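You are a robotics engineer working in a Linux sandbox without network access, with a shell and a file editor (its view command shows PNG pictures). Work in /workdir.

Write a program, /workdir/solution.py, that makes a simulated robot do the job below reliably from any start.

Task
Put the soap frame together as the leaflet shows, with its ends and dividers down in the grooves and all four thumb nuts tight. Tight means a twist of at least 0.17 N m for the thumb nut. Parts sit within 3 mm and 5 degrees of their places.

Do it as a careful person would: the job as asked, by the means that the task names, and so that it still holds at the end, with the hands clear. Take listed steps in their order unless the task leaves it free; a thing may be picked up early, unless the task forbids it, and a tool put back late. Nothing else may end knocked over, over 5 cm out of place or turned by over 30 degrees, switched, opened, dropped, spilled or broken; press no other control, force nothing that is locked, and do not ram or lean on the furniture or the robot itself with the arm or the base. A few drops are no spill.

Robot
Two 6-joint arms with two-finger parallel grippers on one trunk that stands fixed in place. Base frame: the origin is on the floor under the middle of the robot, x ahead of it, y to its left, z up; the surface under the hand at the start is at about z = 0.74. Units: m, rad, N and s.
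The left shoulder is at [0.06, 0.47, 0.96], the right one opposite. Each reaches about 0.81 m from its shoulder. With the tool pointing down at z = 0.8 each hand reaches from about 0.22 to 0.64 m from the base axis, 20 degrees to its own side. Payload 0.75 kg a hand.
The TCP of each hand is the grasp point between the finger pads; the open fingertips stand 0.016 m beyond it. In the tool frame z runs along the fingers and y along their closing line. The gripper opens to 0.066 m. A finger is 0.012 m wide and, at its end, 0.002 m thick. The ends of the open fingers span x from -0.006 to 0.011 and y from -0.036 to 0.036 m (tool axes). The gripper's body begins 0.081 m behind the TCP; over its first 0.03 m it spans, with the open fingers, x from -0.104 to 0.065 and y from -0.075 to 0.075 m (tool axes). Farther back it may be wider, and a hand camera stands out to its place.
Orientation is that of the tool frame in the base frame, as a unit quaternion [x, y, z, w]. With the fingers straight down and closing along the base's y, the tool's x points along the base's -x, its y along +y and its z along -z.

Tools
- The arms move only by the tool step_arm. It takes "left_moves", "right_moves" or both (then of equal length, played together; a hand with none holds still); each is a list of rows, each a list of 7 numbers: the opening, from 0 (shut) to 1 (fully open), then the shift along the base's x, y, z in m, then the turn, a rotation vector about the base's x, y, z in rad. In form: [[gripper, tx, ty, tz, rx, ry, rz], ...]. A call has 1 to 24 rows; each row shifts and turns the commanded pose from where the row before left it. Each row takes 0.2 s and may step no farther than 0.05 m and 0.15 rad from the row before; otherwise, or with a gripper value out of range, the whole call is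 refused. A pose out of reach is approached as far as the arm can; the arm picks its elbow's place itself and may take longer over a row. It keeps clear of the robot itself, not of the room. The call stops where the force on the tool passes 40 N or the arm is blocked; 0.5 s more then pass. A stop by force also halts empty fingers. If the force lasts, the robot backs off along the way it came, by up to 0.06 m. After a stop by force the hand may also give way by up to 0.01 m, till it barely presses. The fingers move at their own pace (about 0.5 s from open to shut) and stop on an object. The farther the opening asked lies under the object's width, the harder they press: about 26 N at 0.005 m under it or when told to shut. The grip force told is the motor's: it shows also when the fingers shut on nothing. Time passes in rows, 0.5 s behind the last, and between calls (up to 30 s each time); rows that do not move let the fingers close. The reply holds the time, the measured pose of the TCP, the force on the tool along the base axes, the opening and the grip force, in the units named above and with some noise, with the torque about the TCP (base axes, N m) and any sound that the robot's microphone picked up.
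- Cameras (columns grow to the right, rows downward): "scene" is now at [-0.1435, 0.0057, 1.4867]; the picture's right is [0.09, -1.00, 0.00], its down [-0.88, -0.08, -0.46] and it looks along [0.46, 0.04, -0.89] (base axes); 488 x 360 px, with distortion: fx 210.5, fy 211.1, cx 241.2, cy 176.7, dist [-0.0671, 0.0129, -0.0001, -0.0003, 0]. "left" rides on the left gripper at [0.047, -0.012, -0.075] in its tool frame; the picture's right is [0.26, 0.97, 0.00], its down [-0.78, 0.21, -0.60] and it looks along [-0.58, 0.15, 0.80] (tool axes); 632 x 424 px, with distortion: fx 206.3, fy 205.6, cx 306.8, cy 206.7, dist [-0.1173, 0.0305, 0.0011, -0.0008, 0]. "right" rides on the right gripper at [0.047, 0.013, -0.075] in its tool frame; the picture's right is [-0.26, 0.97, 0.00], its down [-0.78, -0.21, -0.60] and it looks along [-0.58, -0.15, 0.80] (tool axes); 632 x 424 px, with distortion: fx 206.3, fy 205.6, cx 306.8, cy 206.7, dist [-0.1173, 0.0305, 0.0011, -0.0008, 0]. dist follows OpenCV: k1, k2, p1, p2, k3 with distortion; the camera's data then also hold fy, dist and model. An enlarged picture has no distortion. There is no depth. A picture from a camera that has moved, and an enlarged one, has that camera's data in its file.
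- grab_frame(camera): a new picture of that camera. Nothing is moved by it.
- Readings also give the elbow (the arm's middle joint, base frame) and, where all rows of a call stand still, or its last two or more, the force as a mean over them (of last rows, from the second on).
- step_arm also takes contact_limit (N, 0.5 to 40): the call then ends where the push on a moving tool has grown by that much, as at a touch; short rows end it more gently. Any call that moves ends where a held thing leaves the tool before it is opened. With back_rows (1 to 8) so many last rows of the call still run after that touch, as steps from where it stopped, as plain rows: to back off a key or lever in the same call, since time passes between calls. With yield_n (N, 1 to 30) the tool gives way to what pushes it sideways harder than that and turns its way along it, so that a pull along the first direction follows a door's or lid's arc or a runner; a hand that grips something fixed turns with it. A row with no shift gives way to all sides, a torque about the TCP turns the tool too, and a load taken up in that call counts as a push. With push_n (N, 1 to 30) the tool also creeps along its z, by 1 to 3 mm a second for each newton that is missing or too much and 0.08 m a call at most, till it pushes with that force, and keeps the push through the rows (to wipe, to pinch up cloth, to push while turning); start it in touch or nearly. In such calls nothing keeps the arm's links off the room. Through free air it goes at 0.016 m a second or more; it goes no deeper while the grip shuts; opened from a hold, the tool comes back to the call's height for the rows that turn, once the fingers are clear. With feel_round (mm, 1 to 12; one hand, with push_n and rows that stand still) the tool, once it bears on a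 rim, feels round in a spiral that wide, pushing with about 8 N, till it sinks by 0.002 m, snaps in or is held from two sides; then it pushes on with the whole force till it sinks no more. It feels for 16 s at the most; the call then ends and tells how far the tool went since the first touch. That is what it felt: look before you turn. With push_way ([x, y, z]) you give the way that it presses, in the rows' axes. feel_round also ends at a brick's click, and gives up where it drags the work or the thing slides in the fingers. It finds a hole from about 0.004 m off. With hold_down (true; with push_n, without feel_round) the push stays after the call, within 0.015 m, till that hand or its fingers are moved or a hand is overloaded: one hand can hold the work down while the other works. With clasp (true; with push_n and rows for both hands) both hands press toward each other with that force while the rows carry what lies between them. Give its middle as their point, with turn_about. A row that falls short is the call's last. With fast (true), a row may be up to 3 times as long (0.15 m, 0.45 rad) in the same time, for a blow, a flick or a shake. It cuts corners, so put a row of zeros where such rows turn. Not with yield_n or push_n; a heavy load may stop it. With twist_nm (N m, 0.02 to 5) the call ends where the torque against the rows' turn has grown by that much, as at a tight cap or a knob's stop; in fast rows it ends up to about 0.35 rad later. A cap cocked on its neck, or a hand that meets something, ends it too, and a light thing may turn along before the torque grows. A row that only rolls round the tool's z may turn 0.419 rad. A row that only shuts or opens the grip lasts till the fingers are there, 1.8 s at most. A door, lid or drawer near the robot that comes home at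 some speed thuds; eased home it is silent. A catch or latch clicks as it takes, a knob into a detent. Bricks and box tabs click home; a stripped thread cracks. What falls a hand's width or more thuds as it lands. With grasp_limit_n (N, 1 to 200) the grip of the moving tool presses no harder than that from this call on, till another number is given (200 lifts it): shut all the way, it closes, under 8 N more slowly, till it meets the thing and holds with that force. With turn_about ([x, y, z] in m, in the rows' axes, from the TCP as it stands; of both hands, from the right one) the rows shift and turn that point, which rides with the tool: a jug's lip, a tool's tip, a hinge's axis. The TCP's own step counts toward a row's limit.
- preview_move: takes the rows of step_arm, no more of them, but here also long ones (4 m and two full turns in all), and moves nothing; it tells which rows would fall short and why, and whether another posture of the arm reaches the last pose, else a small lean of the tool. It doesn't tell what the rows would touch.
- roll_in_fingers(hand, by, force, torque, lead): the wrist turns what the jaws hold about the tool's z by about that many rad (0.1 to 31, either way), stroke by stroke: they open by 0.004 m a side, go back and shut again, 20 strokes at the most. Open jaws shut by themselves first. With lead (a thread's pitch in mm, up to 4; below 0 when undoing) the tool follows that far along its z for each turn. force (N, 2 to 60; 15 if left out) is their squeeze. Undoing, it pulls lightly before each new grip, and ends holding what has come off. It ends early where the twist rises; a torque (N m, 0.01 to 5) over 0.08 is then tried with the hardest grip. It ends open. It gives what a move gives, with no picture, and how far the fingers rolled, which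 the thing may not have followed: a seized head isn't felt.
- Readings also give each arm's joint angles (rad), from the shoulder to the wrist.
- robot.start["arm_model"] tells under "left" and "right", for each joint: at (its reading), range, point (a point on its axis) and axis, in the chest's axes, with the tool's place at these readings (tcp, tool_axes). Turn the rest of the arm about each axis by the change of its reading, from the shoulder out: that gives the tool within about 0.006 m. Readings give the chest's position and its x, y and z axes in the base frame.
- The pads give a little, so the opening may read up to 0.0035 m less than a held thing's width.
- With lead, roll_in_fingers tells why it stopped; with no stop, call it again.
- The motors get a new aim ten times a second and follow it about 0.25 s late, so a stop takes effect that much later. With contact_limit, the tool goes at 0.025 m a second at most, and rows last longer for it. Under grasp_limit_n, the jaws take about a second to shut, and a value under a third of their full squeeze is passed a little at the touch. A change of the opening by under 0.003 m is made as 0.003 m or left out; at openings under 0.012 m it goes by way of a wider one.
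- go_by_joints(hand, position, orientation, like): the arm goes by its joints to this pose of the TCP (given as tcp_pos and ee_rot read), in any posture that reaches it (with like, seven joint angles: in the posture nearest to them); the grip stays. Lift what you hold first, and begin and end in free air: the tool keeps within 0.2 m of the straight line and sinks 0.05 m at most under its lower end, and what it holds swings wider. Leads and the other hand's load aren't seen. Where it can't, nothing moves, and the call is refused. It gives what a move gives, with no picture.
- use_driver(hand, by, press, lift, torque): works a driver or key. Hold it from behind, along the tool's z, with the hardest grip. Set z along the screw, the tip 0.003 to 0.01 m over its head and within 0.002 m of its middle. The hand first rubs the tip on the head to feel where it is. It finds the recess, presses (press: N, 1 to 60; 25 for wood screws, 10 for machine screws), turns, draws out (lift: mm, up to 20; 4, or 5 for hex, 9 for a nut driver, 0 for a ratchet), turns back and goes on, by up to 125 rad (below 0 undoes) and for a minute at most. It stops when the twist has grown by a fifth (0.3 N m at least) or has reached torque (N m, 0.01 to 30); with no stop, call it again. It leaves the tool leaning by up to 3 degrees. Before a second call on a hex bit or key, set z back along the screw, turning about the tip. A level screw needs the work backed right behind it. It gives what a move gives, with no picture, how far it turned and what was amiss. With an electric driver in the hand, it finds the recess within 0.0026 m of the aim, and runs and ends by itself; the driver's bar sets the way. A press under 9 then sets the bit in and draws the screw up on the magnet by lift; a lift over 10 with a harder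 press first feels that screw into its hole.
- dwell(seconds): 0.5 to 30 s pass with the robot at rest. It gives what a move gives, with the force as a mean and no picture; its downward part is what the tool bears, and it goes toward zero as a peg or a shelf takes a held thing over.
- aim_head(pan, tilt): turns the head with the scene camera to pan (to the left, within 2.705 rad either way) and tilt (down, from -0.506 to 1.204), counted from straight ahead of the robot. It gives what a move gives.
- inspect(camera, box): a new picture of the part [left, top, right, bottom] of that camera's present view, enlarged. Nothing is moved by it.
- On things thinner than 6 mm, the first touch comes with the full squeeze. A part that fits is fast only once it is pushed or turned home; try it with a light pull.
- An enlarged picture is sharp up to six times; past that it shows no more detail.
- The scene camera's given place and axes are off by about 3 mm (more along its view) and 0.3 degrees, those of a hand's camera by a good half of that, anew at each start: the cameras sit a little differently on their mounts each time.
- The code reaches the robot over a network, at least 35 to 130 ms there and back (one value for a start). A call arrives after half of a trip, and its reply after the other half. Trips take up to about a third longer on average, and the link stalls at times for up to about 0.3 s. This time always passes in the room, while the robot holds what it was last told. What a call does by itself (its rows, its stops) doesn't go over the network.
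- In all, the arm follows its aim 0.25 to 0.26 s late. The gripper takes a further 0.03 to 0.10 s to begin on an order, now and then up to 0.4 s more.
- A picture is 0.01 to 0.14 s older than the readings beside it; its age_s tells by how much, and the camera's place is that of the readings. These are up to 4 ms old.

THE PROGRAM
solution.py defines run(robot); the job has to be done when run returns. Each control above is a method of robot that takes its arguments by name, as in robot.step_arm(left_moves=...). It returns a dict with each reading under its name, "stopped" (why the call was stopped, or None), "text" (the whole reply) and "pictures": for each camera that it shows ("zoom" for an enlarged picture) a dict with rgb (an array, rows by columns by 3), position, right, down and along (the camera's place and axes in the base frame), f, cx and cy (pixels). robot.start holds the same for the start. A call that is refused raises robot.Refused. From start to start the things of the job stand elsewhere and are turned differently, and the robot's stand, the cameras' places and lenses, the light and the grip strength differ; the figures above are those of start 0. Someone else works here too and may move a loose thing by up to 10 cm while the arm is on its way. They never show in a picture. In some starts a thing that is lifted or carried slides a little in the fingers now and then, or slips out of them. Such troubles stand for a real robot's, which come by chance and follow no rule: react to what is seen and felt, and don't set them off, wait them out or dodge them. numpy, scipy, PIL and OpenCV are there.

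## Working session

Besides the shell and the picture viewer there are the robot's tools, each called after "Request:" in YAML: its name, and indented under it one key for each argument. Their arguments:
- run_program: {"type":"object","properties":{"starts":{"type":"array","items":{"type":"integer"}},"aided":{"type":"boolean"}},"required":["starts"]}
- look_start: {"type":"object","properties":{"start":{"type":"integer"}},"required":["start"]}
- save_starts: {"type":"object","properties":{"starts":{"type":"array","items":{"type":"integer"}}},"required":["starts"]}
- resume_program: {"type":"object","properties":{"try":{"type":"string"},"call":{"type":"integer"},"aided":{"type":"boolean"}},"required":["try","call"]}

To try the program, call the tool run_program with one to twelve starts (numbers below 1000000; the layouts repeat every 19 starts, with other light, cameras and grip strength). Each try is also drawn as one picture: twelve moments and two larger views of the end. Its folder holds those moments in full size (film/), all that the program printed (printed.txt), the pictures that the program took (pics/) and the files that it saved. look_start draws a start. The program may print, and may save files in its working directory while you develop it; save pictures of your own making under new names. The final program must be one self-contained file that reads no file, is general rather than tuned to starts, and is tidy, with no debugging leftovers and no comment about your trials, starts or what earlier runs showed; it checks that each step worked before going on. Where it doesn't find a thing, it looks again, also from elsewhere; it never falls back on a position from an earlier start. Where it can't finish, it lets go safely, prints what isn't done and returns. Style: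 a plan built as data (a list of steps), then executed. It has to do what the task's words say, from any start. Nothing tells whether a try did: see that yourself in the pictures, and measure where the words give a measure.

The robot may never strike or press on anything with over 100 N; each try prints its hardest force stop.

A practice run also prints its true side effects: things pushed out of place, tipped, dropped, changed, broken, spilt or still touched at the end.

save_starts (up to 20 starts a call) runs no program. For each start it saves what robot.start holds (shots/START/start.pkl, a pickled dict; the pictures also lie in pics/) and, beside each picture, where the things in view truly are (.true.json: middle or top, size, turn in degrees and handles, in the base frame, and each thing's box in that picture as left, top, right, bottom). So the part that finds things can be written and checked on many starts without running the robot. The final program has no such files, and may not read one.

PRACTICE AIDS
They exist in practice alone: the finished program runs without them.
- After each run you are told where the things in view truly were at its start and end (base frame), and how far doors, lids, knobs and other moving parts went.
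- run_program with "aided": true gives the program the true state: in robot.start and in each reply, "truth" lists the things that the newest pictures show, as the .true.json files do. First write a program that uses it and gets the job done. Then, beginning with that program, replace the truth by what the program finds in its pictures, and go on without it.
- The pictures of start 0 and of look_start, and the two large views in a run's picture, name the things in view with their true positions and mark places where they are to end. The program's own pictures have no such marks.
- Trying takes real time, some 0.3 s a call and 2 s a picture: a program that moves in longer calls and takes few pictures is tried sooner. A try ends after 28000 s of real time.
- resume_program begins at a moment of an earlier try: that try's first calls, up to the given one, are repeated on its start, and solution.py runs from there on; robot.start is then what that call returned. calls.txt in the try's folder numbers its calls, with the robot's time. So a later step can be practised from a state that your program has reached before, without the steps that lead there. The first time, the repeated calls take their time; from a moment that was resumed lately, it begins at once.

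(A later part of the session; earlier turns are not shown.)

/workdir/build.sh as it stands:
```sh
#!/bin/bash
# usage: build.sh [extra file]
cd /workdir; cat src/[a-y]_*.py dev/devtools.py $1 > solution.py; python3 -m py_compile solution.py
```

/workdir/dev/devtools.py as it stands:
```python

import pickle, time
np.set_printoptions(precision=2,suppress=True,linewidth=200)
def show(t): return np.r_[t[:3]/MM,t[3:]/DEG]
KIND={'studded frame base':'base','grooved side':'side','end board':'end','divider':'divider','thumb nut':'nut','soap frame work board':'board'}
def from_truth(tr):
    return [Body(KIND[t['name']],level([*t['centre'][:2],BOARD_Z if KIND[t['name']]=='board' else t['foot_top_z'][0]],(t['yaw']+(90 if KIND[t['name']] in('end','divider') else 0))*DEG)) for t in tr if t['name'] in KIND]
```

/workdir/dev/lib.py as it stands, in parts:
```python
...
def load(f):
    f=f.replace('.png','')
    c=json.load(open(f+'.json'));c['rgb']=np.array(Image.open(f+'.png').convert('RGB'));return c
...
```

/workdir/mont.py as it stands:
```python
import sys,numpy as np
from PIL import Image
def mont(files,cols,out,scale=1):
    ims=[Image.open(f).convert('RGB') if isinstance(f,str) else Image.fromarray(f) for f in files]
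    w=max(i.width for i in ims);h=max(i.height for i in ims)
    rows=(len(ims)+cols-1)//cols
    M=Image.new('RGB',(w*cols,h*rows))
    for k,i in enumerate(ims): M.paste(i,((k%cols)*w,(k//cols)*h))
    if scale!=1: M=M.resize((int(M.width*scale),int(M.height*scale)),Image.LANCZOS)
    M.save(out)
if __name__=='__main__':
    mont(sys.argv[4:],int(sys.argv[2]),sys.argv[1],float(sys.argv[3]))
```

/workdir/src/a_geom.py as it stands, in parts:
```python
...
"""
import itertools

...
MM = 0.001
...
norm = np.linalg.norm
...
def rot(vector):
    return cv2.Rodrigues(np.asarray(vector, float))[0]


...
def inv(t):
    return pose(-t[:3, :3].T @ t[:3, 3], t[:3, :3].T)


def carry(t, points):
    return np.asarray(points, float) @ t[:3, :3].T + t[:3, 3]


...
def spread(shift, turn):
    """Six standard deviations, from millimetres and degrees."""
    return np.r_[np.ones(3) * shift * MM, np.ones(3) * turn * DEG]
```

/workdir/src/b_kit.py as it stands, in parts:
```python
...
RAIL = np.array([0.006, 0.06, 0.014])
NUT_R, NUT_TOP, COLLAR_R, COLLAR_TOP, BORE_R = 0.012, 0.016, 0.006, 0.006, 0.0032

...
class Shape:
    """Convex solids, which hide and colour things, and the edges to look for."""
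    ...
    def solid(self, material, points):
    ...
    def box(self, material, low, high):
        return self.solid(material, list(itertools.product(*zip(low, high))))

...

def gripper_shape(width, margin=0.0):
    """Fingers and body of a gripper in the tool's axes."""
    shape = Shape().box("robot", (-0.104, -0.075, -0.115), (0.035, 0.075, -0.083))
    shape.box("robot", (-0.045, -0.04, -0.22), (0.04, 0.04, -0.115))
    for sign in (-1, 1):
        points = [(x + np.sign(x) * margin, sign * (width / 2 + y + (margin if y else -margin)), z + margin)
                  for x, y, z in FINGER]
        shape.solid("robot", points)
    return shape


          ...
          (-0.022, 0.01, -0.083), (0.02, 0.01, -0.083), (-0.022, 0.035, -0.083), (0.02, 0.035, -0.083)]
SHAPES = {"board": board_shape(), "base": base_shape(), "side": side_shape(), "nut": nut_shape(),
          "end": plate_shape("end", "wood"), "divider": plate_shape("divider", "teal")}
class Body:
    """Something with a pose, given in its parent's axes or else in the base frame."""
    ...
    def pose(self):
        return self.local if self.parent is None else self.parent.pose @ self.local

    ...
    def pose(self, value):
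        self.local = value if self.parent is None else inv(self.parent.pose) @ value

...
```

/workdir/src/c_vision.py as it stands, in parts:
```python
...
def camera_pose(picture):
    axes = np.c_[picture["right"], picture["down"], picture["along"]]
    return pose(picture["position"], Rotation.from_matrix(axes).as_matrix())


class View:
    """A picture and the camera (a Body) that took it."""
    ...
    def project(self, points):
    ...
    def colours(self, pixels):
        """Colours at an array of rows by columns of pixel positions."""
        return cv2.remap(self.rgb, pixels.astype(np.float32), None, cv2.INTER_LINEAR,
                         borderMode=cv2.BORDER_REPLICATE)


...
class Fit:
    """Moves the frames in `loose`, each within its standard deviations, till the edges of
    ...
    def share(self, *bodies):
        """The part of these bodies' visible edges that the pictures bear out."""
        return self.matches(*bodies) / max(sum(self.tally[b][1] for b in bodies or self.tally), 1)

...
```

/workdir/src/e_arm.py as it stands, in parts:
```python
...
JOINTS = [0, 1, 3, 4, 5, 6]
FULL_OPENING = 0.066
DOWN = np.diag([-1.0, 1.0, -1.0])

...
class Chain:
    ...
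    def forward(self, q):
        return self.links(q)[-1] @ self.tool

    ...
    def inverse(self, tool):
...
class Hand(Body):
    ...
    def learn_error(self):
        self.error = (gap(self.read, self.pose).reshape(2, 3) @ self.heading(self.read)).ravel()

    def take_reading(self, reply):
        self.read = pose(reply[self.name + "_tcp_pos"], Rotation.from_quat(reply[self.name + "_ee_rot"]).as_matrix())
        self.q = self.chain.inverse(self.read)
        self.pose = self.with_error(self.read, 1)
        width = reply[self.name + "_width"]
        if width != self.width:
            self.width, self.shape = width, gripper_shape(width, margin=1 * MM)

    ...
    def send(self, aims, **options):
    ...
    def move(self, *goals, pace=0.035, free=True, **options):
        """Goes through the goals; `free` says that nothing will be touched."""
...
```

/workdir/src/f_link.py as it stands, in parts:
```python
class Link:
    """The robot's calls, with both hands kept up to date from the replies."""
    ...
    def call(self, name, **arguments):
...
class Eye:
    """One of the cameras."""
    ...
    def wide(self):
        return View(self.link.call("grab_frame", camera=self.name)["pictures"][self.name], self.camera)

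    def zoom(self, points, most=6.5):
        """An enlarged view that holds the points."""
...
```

```bash
cd /workdir && cat dev/x2.py; head -c 9000 runs/007_start0/printed.txt; echo; head -c 5000 runs/006_start0/printed.txt
```

```text
def run(robot):
    np.set_printoptions(precision=1)
    link=Link(robot)
    L,R=link.hands
    def dn(p,yaw): return pose(p,rot(Z*yaw)@DOWN)
    L.move(dn([0.45,0.135,0.90],-0.26))
    def enc(): return np.array(link.last['left_joint angles'])[JOINTS]
    def test(name,rows):
        print(name);q0=enc();T=L.read;o=[]
        for r in rows:
            if r is None: link.call('dwell',seconds=1)
            else: link.call('step_arm',left_moves=[[1,*map(float,r)]])
            o.append([*np.round((enc()-q0)/1.745e-3),*np.round(gap(T,L.read)[:3]*1e4),round(link.last['left_contact_force'][0])])
        for n,c in zip('123456xyzF',np.array(o).astype(int).T): print(' ',n,*c)
    e=np.eye(6)
    test('dwell',[None]*5)
    test('tiny',[e[0]*1e-5*(-1)**i for i in range(10)])
    test('small',[e[0]*2e-4*(-1)**i for i in range(10)])
    test('yaw30',[e[5]*0.03*(-1)**i for i in range(12)])
    test('y10',[e[1]*0.01*(-1)**i for i in range(12)])
    test('yaw1',[e[5]*0.001 for i in range(25)])
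    test('y.2',[e[1]*-0.0002 for i in range(25)])
    print(robot.preview_move(left_moves=[[1,0.001,0,0,0,0,0.003]]))
dwell
  1 0 0 0 0 0
  2 2 2 2 2 2
  3 -4 -4 -4 -4 -4
  4 1 1 1 1 1
  5 0 0 0 0 0
  6 -1 -1 -1 -1 -1
  x 15 15 15 15 15
  y -10 -10 -10 -10 -10
  z 1 1 1 1 1
  F -12 -12 -12 -11 -11
tiny
  1 0 0 0 0 0 0 0 0 0 0
  2 0 0 0 0 0 0 0 0 0 0
  3 0 0 0 0 0 0 0 0 0 0
  4 0 0 0 0 0 0 0 0 0 0
  5 0 0 0 0 0 0 0 0 0 0
  6 0 0 0 0 0 0 0 0 0 0
  x 0 0 0 0 0 0 0 0 0 0
  y 0 0 0 0 0 0 0 0 0 0
  z 0 0 0 0 0 0 0 0 0 0
  F -12 -11 -11 -11 -11 -12 -11 -11 -12 -12
small
  1 0 0 0 -1 -1 -1 -1 -1 -1 -1
  2 0 0 0 1 1 1 1 1 1 1
  3 0 0 -1 -2 -2 -2 -2 -2 -2 -2
  4 0 0 0 0 0 0 0 0 0 0
  5 0 0 0 1 1 1 1 1 1 1
  6 -1 -1 -1 -2 -2 -2 -2 -2 -2 -2
  x 0 0 3 8 8 8 8 8 8 8
  y 0 0 -1 -3 -3 -3 -3 -3 -3 -3
  z 0 0 3 8 8 8 8 8 8 8
  F -9 -8 -11 -9 -10 -10 -10 -10 -10 -10
yaw30
  1 0 -1 -1 -1 -1 -1 -1 -1 -1 -1 -1 -1
  2 0 0 0 0 0 0 0 0 0 0 0 0
  3 3 3 3 3 2 2 2 2 2 2 2 2
  4 0 2 -1 1 -1 1 1 -1 -2 -1 1 -1
  5 -5 -5 -5 -4 -3 -2 -3 -3 -4 -2 -3 -3
  6 12 0 15 -1 16 0 13 -1 13 0 11 3
  x -1 4 9 3 8 0 4 8 10 5 3 9
  y 0 5 15 11 15 10 7 11 13 15 6 13
  z -17 -16 -18 -18 -13 -13 -13 -13 -16 -14 -10 -11
  F 4 -4 -8 -10 -6 -9 3 -5 -6 -3 -5 -7
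y10
  1 -8 -2 -8 -1 -7 -1 -7 -1 -7 -1 -7 -1
  2 0 0 0 0 0 0 0 -1 -1 -2 -2 -1
  3 18 5 19 4 17 6 23 7 23 6 17 2
  4 2 2 2 2 2 2 2 2 2 2 2 2
  5 -7 -3 -8 -2 -7 -4 -10 -3 -10 -3 -7 -2
  6 -11 -7 -12 -7 -12 -7 -12 -7 -12 -6 -11 -6
  x -11 -10 -13 -7 -8 -13 -23 -13 -26 -13 -9 -1
  y 90 15 88 10 83 14 94 16 98 12 78 1
  z -95 -33 -98 -20 -89 -34 -114 -28 -111 -18 -72 2
  F 14 -8 13 -8 13 -8 15 -7 15 -9 11 -11
yaw1
  1 0 0 0 0 0 0 0 0 0 0 0 0 0 0 0 0 0 0 0 0 1 1 1 1 1
  2 0 0 0 0 0 0 0 1 1 1 1 1 1 1 1 1 1 1 1 1 1 1 1 1 1
  3 0 0 0 0 0 0 0 -4 -4 -4 -4 -4 -4 -1 -1 -1 -1 -1 -1 -1 -1 -1 -1 -1 -1
  4 0 0 0 0 0 0 0 0 0 0 0 0 0 0 0 0 0 0 0 0 -2 -2 -2 -2 -2
  5 0 0 0 0 0 0 0 4 4 4 4 4 4 -1 -1 -1 -1 -1 -1 -1 0 0 0 0 0
  6 0 0 0 0 0 0 0 4 4 4 4 4 4 8 8 8 9 9 9 9 16 16 16 16 16
  x 0 0 0 0 0 0 0 1 1 1 1 1 1 2 2 2 2 2 2 2 5 1 1 1 3
  y -2 -1 -1 -1 -1 -1 -1 -1 -1 -1 -1 -1 -1 -2 -2 -2 -2 -2 -2 -2 3 4 4 4 3
  z -1 -1 -1 -1 -1 -1 -1 3 3 3 3 3 3 -13 -13 -13 -13 -13 -13 -13 -13 -14 -14 -14 -12
  F -11 -9 -10 -9 -8 -4 -9 -12 -11 -11 -11 -11 -5 5 5 6 -2 -3 -3 -2 -2 -5 -4 -5 -10
y.2
  1 0 0 0 0 1 1 1 2 2 2 2 2 3 3 3 3 3 3 3 4 4 4 4 4 4
  2 0 0 0 0 0 0 0 0 0 0 0 1 1 1 1 2 2 3 3 3 3 3 3 3 3
  3 0 0 0 0 0 0 0 0 0 0 -1 -4 -4 -4 -4 -7 -7 -10 -10 -10 -10 -10 -10 -10 -10
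  4 0 0 0 0 0 0 0 0 0 0 0 0 0 0 0 0 0 0 0 0 0 0 0 0 0
  5 0 0 0 0 0 0 0 0 0 0 1 2 2 2 2 4 4 4 4 4 4 4 4 4 4
  6 0 0 0 0 0 0 0 1 1 1 1 1 2 2 2 2 2 2 2 3 3 3 3 3 3
  x 0 0 0 0 -5 -5 -5 -12 -12 -12 -10 -1 -4 -4 -4 -2 -2 3 3 -1 -1 -1 -1 -1 -1
  y 0 0 0 0 -7 -7 -7 -12 -12 -12 -14 -22 -31 -31 -31 -35 -35 -39 -39 -45 -45 -45 -45 -45 -45
  z 0 0 0 0 2 2 2 1 1 1 6 16 13 13 13 22 22 20 20 20 20 20 20 20 20
  F -11 -10 -10 -9 -5 -4 -4 -6 -10 -10 -10 -12 -10 -10 -9 -11 -11 -11 -12 -11 -11 -11 -11 -10 -10
{'stopped': None, 'text': 'every row is in reach', 'every row is in reach': '', 'truth': [{'name': 'studded frame base', 'centre': [0.429, 0.133, 0.795], 'size': [0.27, 0.13, 0.093], 'yaw': 165.0, 'tilt': 0, 'foot_top_z': [0.749, 0.842]}, {'name': 'grooved side', 'centre': [0.367, 0.494, 0.779], 'size': [0.26, 0.018, 0.06], 'yaw': 115.0, 'tilt': 0, 'foot_top_z': [0.749, 0.809]}, {'name': 'grooved side', 'centre': [0.512, 0.455, 0.779], 'size': [0.26, 0.018, 0.06], 'yaw': -90.0, 'tilt': 0, 'foot_top_z': [0.749, 0.809]}, {'name': 'end board', 'centre': [0.343, -0.011, 0.779], 'size': [0.009, 0.078, 0.06], 'yaw': -90.0, 'tilt': 0, 'foot_top_z': [0.749, 0.809]}, {'name': 'end board', 'centre': [0.343, -0.057, 0.779], 'size': [0.009, 0.078, 0.06], 'yaw': -90.0, 'tilt': 0, 'foot_top_z': [0.749, 0.809]}, {'name': 'divider', 'centre': [0.343, -0.103, 0.779], 'size': [0.004, 0.078, 0.06], 'yaw': -90.0, 'tilt': 0, 'foot_top_z': [0.749, 0.809]}, {'name': 'divider', 'centre': [0.343, -0.149, 0.779], 'size': [0.004, 0.078, 0.06], 'yaw': -90.0, 'tilt': 0, 'foot_top_z': [0.749, 0.809]}, {'name': 'divider', 'centre': [0.343, -0.195, 0.779], 'size': [0.004, 0.078, 0.06], 'yaw': -90.0, 'tilt': 0, 'foot_top_z': [0.749, 0.809]}, {'name': 'thumb nut', 'centre': [0.532, -0.2, 0.757], 'size': [0.024, 0.024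, 0.016], 'yaw': -163.0, 'tilt': 0, 'foot_top_z': [0.749, 0.765]}, {'name': 'thumb nut', 'centre': [0.57, -0.094, 0.757], 'size': [0.024, 0.024, 0.016], 'yaw': 151.0, 'tilt': 0, 'foot_top_z': [0.749, 0.765]}, {'name': 'thumb nut', 'centre': [0.419, -0.24, 0.757], 'size': [0.024, 0.024, 0.016], 'yaw': -116.0, 'tilt': 0, 'foot_top_z': [0.749, 0.765]}, {'name': 'thumb nut', 'centre': [0.268, -0.073, 0.757], 'size': [0.024, 0.024, 0.016], 'yaw': -89.0, 'tilt': 0, 'foot_top_z': [0.749, 0.765]}, {'name': 'soap frame work board', 'centre': [0.422, 0.174, 0.751], 'size': [0.84, 0.34, 0.023], 'yaw': -90.0, 'tilt': 0, 'foot_top_z': [0.74, 0.763]}, {'name': 'soap frame leaflet', 'centre': [0.758, 0.142, 0.873], 'size': [0.42, 0.193, 0.265], 'yaw': -100.0, 'tilt': 0, 'foot_top_z': [0.74, 1.005]}], 'pictures': {}}

plain 0 [0, 0, 5, 9, 12, 16, 16, 14, 11, 5, 4, 4, -2, -2, -2, 2] [18.  9. 14.  7.  5. 11.] 0.9000000000000004
plain 2 [0, 0, 1, 8, 8, 14, 14, 14, 8, 7, 1, 1, 0, -2, 0, 0] [ 2.  2. 16.  0.  7.  5.] 0.9000000000000021
plain 3 [0, 3, 7, 12, 12, 15, 15, 15, 12, 12, 7, 7, 1, 1, 1, 5] [ 0.  0.  5. 15.  3.  2.] 0.9000000000000057
plain 4 [0, 3, 5, 5, 7, 17, 17, 16, 16, 16, 7, 7, 0, 3, 5, 5] [ 0.  0.  4.  5. 17.  2.] 0.8999999999999986
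plain 5 [0, 0, 9, 9, 9, 21, 21, 21, 14, 9, 9, 9, 2, 2, 2, 7] [ 0.  0.  5.  3.  9. 21.] 0.9000000000000057
still 0 [0, 7, 8, 10, 14, 15, 15, 15, 14, 10, 7, 3, 1, 1, 1, 3] [15.  1.  6.  0. 11.  7.] 1.4000000000000057
still 2 [9, 9, 9, 9, 18, 19, 19, 16, 14, 13, 7, 7, 2, 4, 2, 2] [ 2.  0. 17.  0.  9.  5.] 1.4000000000000057
still 3 [0, 6, 6, 9, 14, 14, 14, 14, 14, 9, 9, 6, 0, 0, 4, 4] [ 0.  0.  7. 14.  5.  4.] 1.4000000000000057
still 4 [0, 3, 3, 3, 3, 10, 10, 10, 12, 9, 9, 9, -7, 2, 2, 2] [ 0.  0.  5.  5. 19.  2.] 1.4000000000000057
still 5 [0, 7, 7, 14, 14, 14, 14, 14, 14, 9, 7, 7, -2, -2, 11, 11] [ 0.  0.  7.  5. 10. 16.] 1.4000000000000057
detour 0 [3, 5, 8, 10, 12, 17, 17, 14, 10, 7, 5, 3, 0, 0, 0, 5] [17.  0.  5.  4. 13. 11.] 1.0
detour 2 [3, 3, 12, 12, 12, 15, 15, 17, 15, 14, 7, 3, 2, 2, 2, 3] [ 0.  0. 15.  4. 11.  9.] 1.0999999999999943
detour 3 [5, 5, 9, 11, 11, 14, 14, 14, 12, 7, 4, 0, -2, -2, 2, 5] [ 0.  0.  5. 16.  9. 12.] 1.1000000000000227
detour 4 [3, 7, 7, 9, 14, 16, 16, 10, 9, 9, 9, 0, 0, 0, 5, 10] [ 0.  0.  7.  5. 16. 10.] 1.0
detour 5 [5, 7, 5, 8, 14, 21, 8, 10, 8, 5, 0, 0, -2, 0, 2, 5] [ 0.  0.  3.  2.  5. 23.] 1.1000000000000227
[3, 6, 9, 12, 15, 18, 15, 12, 9, 6, 3, 0, -3, 0, 3, 6]
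```

```bash
cd /workdir && cat > dev/x3.py <<'E'
def run(robot):
    link=Link(robot)
    try: exp(robot,link)
    finally: pickle.dump(link.log,open('log.pkl','wb'))
def exp(robot,link):
    L,R=link.hands
    B=from_truth(robot.start['truth']); base=B[0]
    head=Body('head',camera_pose(robot.start['pictures']['scene']))
    S=Eye(link,'scene',head);E={h:Eye(link,h.name,h.camera) for h in (L,R)}
    def dn(p,yaw,tilt=0): return pose(p,rot(Z*yaw)@DOWN@rot(Y*tilt))
    for h,m in ((L,(48.37,-13.79,-77.59)),(R,(46.18,11.59,-73.18))): h.camera.local[:3,3]=np.array(m)*MM
    def look(h,s=(6,3)):
        v=E[h].wide()
        f=Fit([v],B,B+[h],{h:spread(*s)});f=Fit([v],B,B+[h],{h:spread(2,1)});h.learn_error()
        print(link.n,'look',show(h.error),f.share())
    out=[]
    look(L);look(R)
    R.move(dn([0.36,-0.16,0.97],np.pi/2,-0.95));look(R,(3,1))
    for yaw in (0,np.pi/2,-np.pi/2):
        L.move(dn([0.36,0.12,0.93],yaw));link.call('dwell',seconds=0.5);look(L,(3,1))
        pts=carry(L.pose,[[a,b,c] for a in(-.11,.07) for b in (-.08,.08) for c in (0.02,-0.22)])
        for v in (E[R].wide(),E[R].zoom(pts),S.zoom(pts)):
            out.append((v.rgb.astype('u1'),v.focal,v.centre,v.dist,v.camera.pose,L.pose,L.q))
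    pickle.dump(out,open('out.pkl','wb'))
E
./build.sh dev/x3.py
```

```text
(no output)
```

Request:
run_program:
  starts: [0]
  aided: true

```text
start 0: the program ran to its end; ended at 21 s after 23 calls; force stops 0; side effects: none; picture: runs/008_start0/film.png
truly, at the start (base frame, m): studded frame base middle [0.429, 0.133, 0.795], turned 165.0 degrees; grooved side middle [0.367, 0.494, 0.779], turned 115.0 degrees; grooved side middle [0.512, 0.455, 0.779], turned -90.0 degrees; end board middle [0.343, -0.011, 0.779], turned -90.0 degrees; end board middle [0.343, -0.057, 0.779], turned -90.0 degrees; divider middle [0.343, -0.103, 0.779], turned -90.0 degrees; divider middle [0.343, -0.149, 0.779], turned -90.0 degrees; divider middle [0.343, -0.195, 0.779], turned -90.0 degrees; thumb nut middle [0.532, -0.2, 0.757], turned -163.0 degrees; thumb nut middle [0.57, -0.094, 0.757], turned 151.0 degrees; thumb nut middle [0.419, -0.24, 0.757], turned -116.0 degrees; thumb nut middle [0.268, -0.073, 0.757], turned -89.0 degrees; soap frame work board middle [0.422, 0.174, 0.751], turned -90.0 degrees
truly, at the end (base frame, m): studded frame base middle [0.429, 0.133, 0.795], turned 165.0 degrees; grooved side middle [0.367, 0.494, 0.779], turned 115.0 degrees; grooved side middle [0.512, 0.455, 0.779], turned -90.0 degrees; end board middle [0.343, -0.011, 0.779], turned -90.0 degrees; end board middle [0.343, -0.057, 0.779], turned -90.0 degrees; divider middle [0.343, -0.103, 0.779], turned -90.0 degrees; divider middle [0.343, -0.149, 0.779], turned -90.0 degrees; divider middle [0.343, -0.195, 0.779], turned -90.0 degrees; thumb nut middle [0.532, -0.2, 0.757], turned -163.0 degrees; thumb nut middle [0.57, -0.094, 0.757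], turned 151.0 degrees; thumb nut middle [0.419, -0.24, 0.757], turned -116.0 degrees; thumb nut middle [0.268, -0.073, 0.757], turned -89.0 degrees; soap frame work board middle [0.422, 0.174, 0.751], turned -90.0 degrees; soap frame leaflet middle [0.758, 0.142, 0.873], turned -100.0 degrees
1 look [ 0.82  4.4  -0.03  2.05  0.79 -1.32] 0.9670588235294117
2 look [ 2.88  6.45  3.64  2.34 -1.85 -2.48] 0.9375
4 look [ 4.36 -4.57  7.13  1.83  0.23 -3.79] 0.9226666666666666
7 look [-0.09  3.56 -0.94  2.05  0.75 -1.75] 0.9387755102040817
13 look [ 0.04  3.26 -0.39  2.    0.9  -1.86] 0.976027397260274
20 look [-0.12  3.07 -1.22  2.14  0.63 -1.76] 0.9375
```

```bash
cd /workdir/dev && cat > t9.py <<'E'
from lib import *
O=pickle.load(open('/workdir/runs/008_start0/out.pkl','rb'))
def mk(o):
    return View(dict(rgb=o[0],f=o[1][0],fy=o[1][1],cx=o[2][0],cy=o[2][1],dist=o[3]),Body('c',o[4]))
if __name__=='__main__':
  ims=[]
  for i,o in enumerate(O):
    v=mk(o);im=(255*(o[0]/255.)**0.5).astype('u1')
    if i%3==1:
        ax=X if i==1 else Y
        a,b=np.meshgrid(np.arange(-158,158,.5),np.arange(-190,22,.5))
        P=(a[...,None]*ax+b[...,None]*Z)*MM
        im=(255*(v.colours(v.project(carry(o[5],P)))/255.)**0.5).astype('u1')
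        im[(a%20==0)&(b%2==0)|(b%20==0)&(a%2==0)]=(255,255,0); im[(a==0)|(b==0)]=(255,0,0)
        print(carry(inv(o[5]),v.camera.place))
    ims.append(im)
  mont(ims,3,'/workdir/pics/m.png')
E
python3 t9.py
```

```text
[ 0.   -0.38 -0.06]
[ 0.38  0.01 -0.06]
[-0.38 -0.   -0.04]
```

View /workdir/pics/m.png

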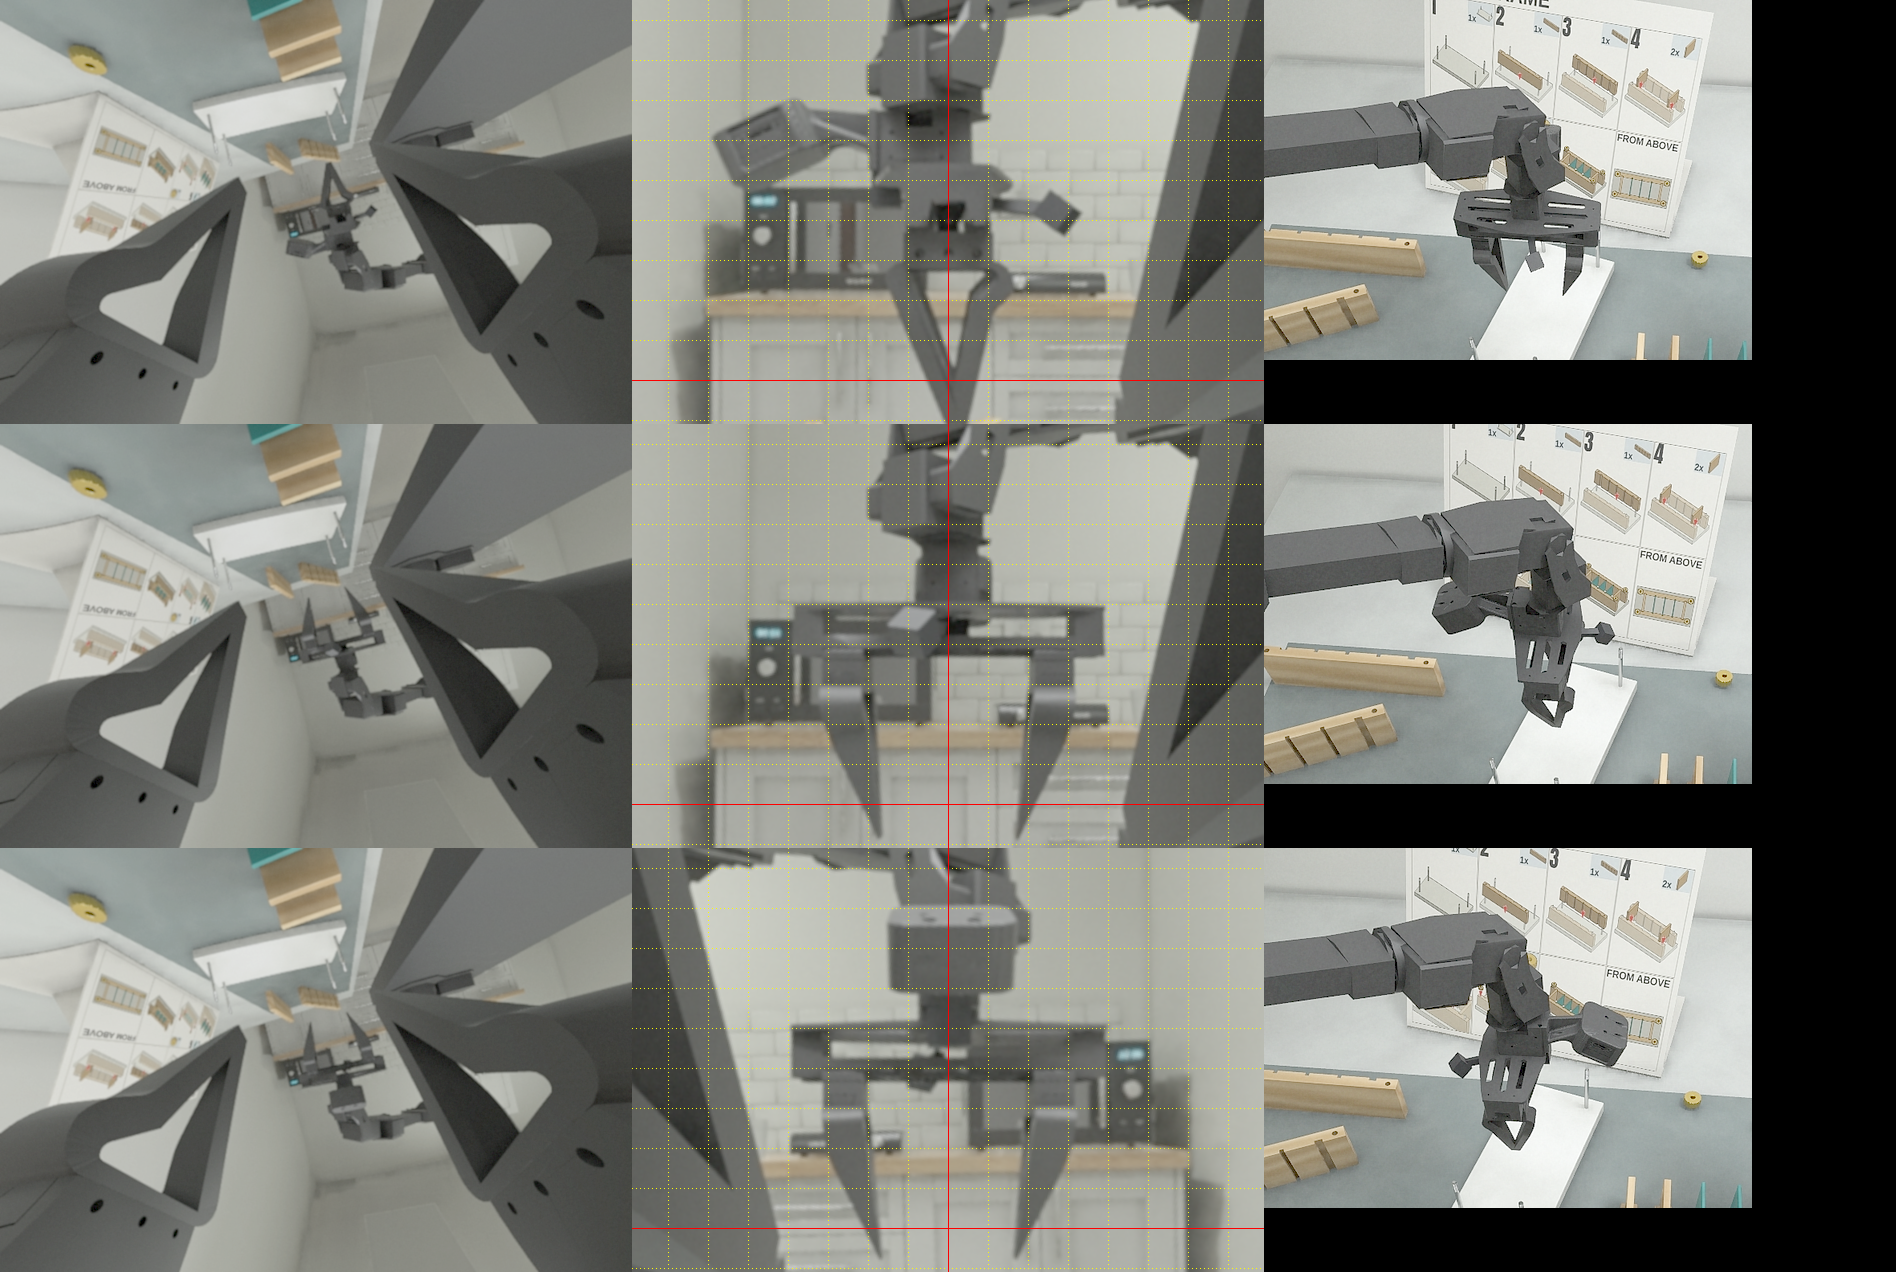

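```bash
cd /workdir && python3 - <<'E'
s=open('src/b_kit.py').read()
a=s.index('def gripper_shape');b=s.index('SHAPES = {')
s=s[:a]+'''def finger_points(sections, width, sign):
    return [(x * MM, sign * (width / 2 + y * MM), z * MM) for z, xs, ys in sections for x in xs for y in ys]


def fingertip_shape():
    """The ends of the open fingers, with the edges that their own camera sees."""
    shape = Shape()
    for sign in (-1, 1):
        p = finger_points([FINGERTIP, (-6, (-8.6, 13.3), (1.7, 10.5))], FULL_OPENING, sign)
        shape.solid("finger", p).edges += [(p[4], p[0]), (p[0], p[2]), (p[2], p[3]), (p[3], p[7])]
    return shape


@functools.lru_cache(maxsize=None)
def gripper_shape(millimetres):
    """Fingers, rail, both cameras and wrist of a gripper at this opening, in the tool's axes."""
    shape = Shape()
    for sign, sections in itertools.product((-1, 1), FINGER):
        shape.solid("robot", finger_points(sections, millimetres * MM, sign))
    for low, high in GRIPPER_BOXES * MM:
        shape.box("robot", low, high)
    return shape


# In millimetres and the tool's axes; a finger's cross-section is its z, x span and y span.
FINGERTIP = (16, (-1.2, 8.8), (-0.2, 1.4))
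FINGER = [[FINGERTIP, (-45, (-22, 22), (4, 27))],
          [(-35, (-18, 22), (4, 24)), (-50, (-27, 31), (4, 27)), (-73, (-19, 22), (4, 27))]]
GRIPPER_BOXES = np.array([[(-25, -75, -101), (30, 75, -73)], [(30, -25, -94), (65, 25, -68)],
                          [(-113, -23, -137), (-20, 23, -93)], [(-36, -36, -225), (36, 36, -101)]])
'''+s[b:]
s=s.replace("NUT_R, NUT_TOP","FULL_OPENING = 0.066\nNUT_R, NUT_TOP",1)
open('src/b_kit.py','w').write(s)
s=open('src/a_geom.py').read().replace("import itertools","import functools\nimport itertools");open('src/a_geom.py','w').write(s)
s=open('src/e_arm.py').read().replace("FULL_OPENING = 0.066\n","").replace("gripper_shape(width, margin=1 * MM)","gripper_shape(round(width / MM))");open('src/e_arm.py','w').write(s)
E
cat > dev/x4.py <<'E'
def run(robot):
    link=Link(robot)
    try: exp(robot,link)
    finally: pickle.dump(link.log,open('log.pkl','wb'))
def exp(robot,link):
    np.set_printoptions(precision=1)
    L,R=link.hands
    head=Body('head',camera_pose(robot.start['pictures']['scene']))
    S=Eye(link,'scene',head)
    def dn(p,yaw,tilt=0): return pose(p,rot(Z*yaw)@DOWN@rot(Y*tilt))
    def fr(h):
        q=h.q.copy();lag=[]
        for sg in (1,-1,1,-1):
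            w=sg*np.array([1,1,-1,1,1,1])
            h.send([h.chain.forward(q+w*k) for k in (0.02,0.035,0.04,0.04)]);lag.append((h.chain.inverse(h.aim)-h.q)*1000)
        lag=np.array(lag)
        print(h.name[0],round(norm((h.place-h.chain.shoulder)[:2]),2),'sag',lag.mean(0),'d',abs(lag[::2].mean(0)-lag[1::2].mean(0))/2)
    for h,sg in ((L,1),(R,-1)):
        h.move(dn([0.45,sg*0.1,0.95],0));fr(h)
        h.move(dn([0.25,sg*0.6,1.05],0));fr(h)
    S.wide()
    for x in (0.28,0.56):
        for y in (0.52,0.13,-0.26):
            S.zoom([[x+a,y+b,0.75] for a in (-.14,.14) for b in (-.2,.2)])
E
./build.sh dev/x4.py
```

```text
(no output)
```

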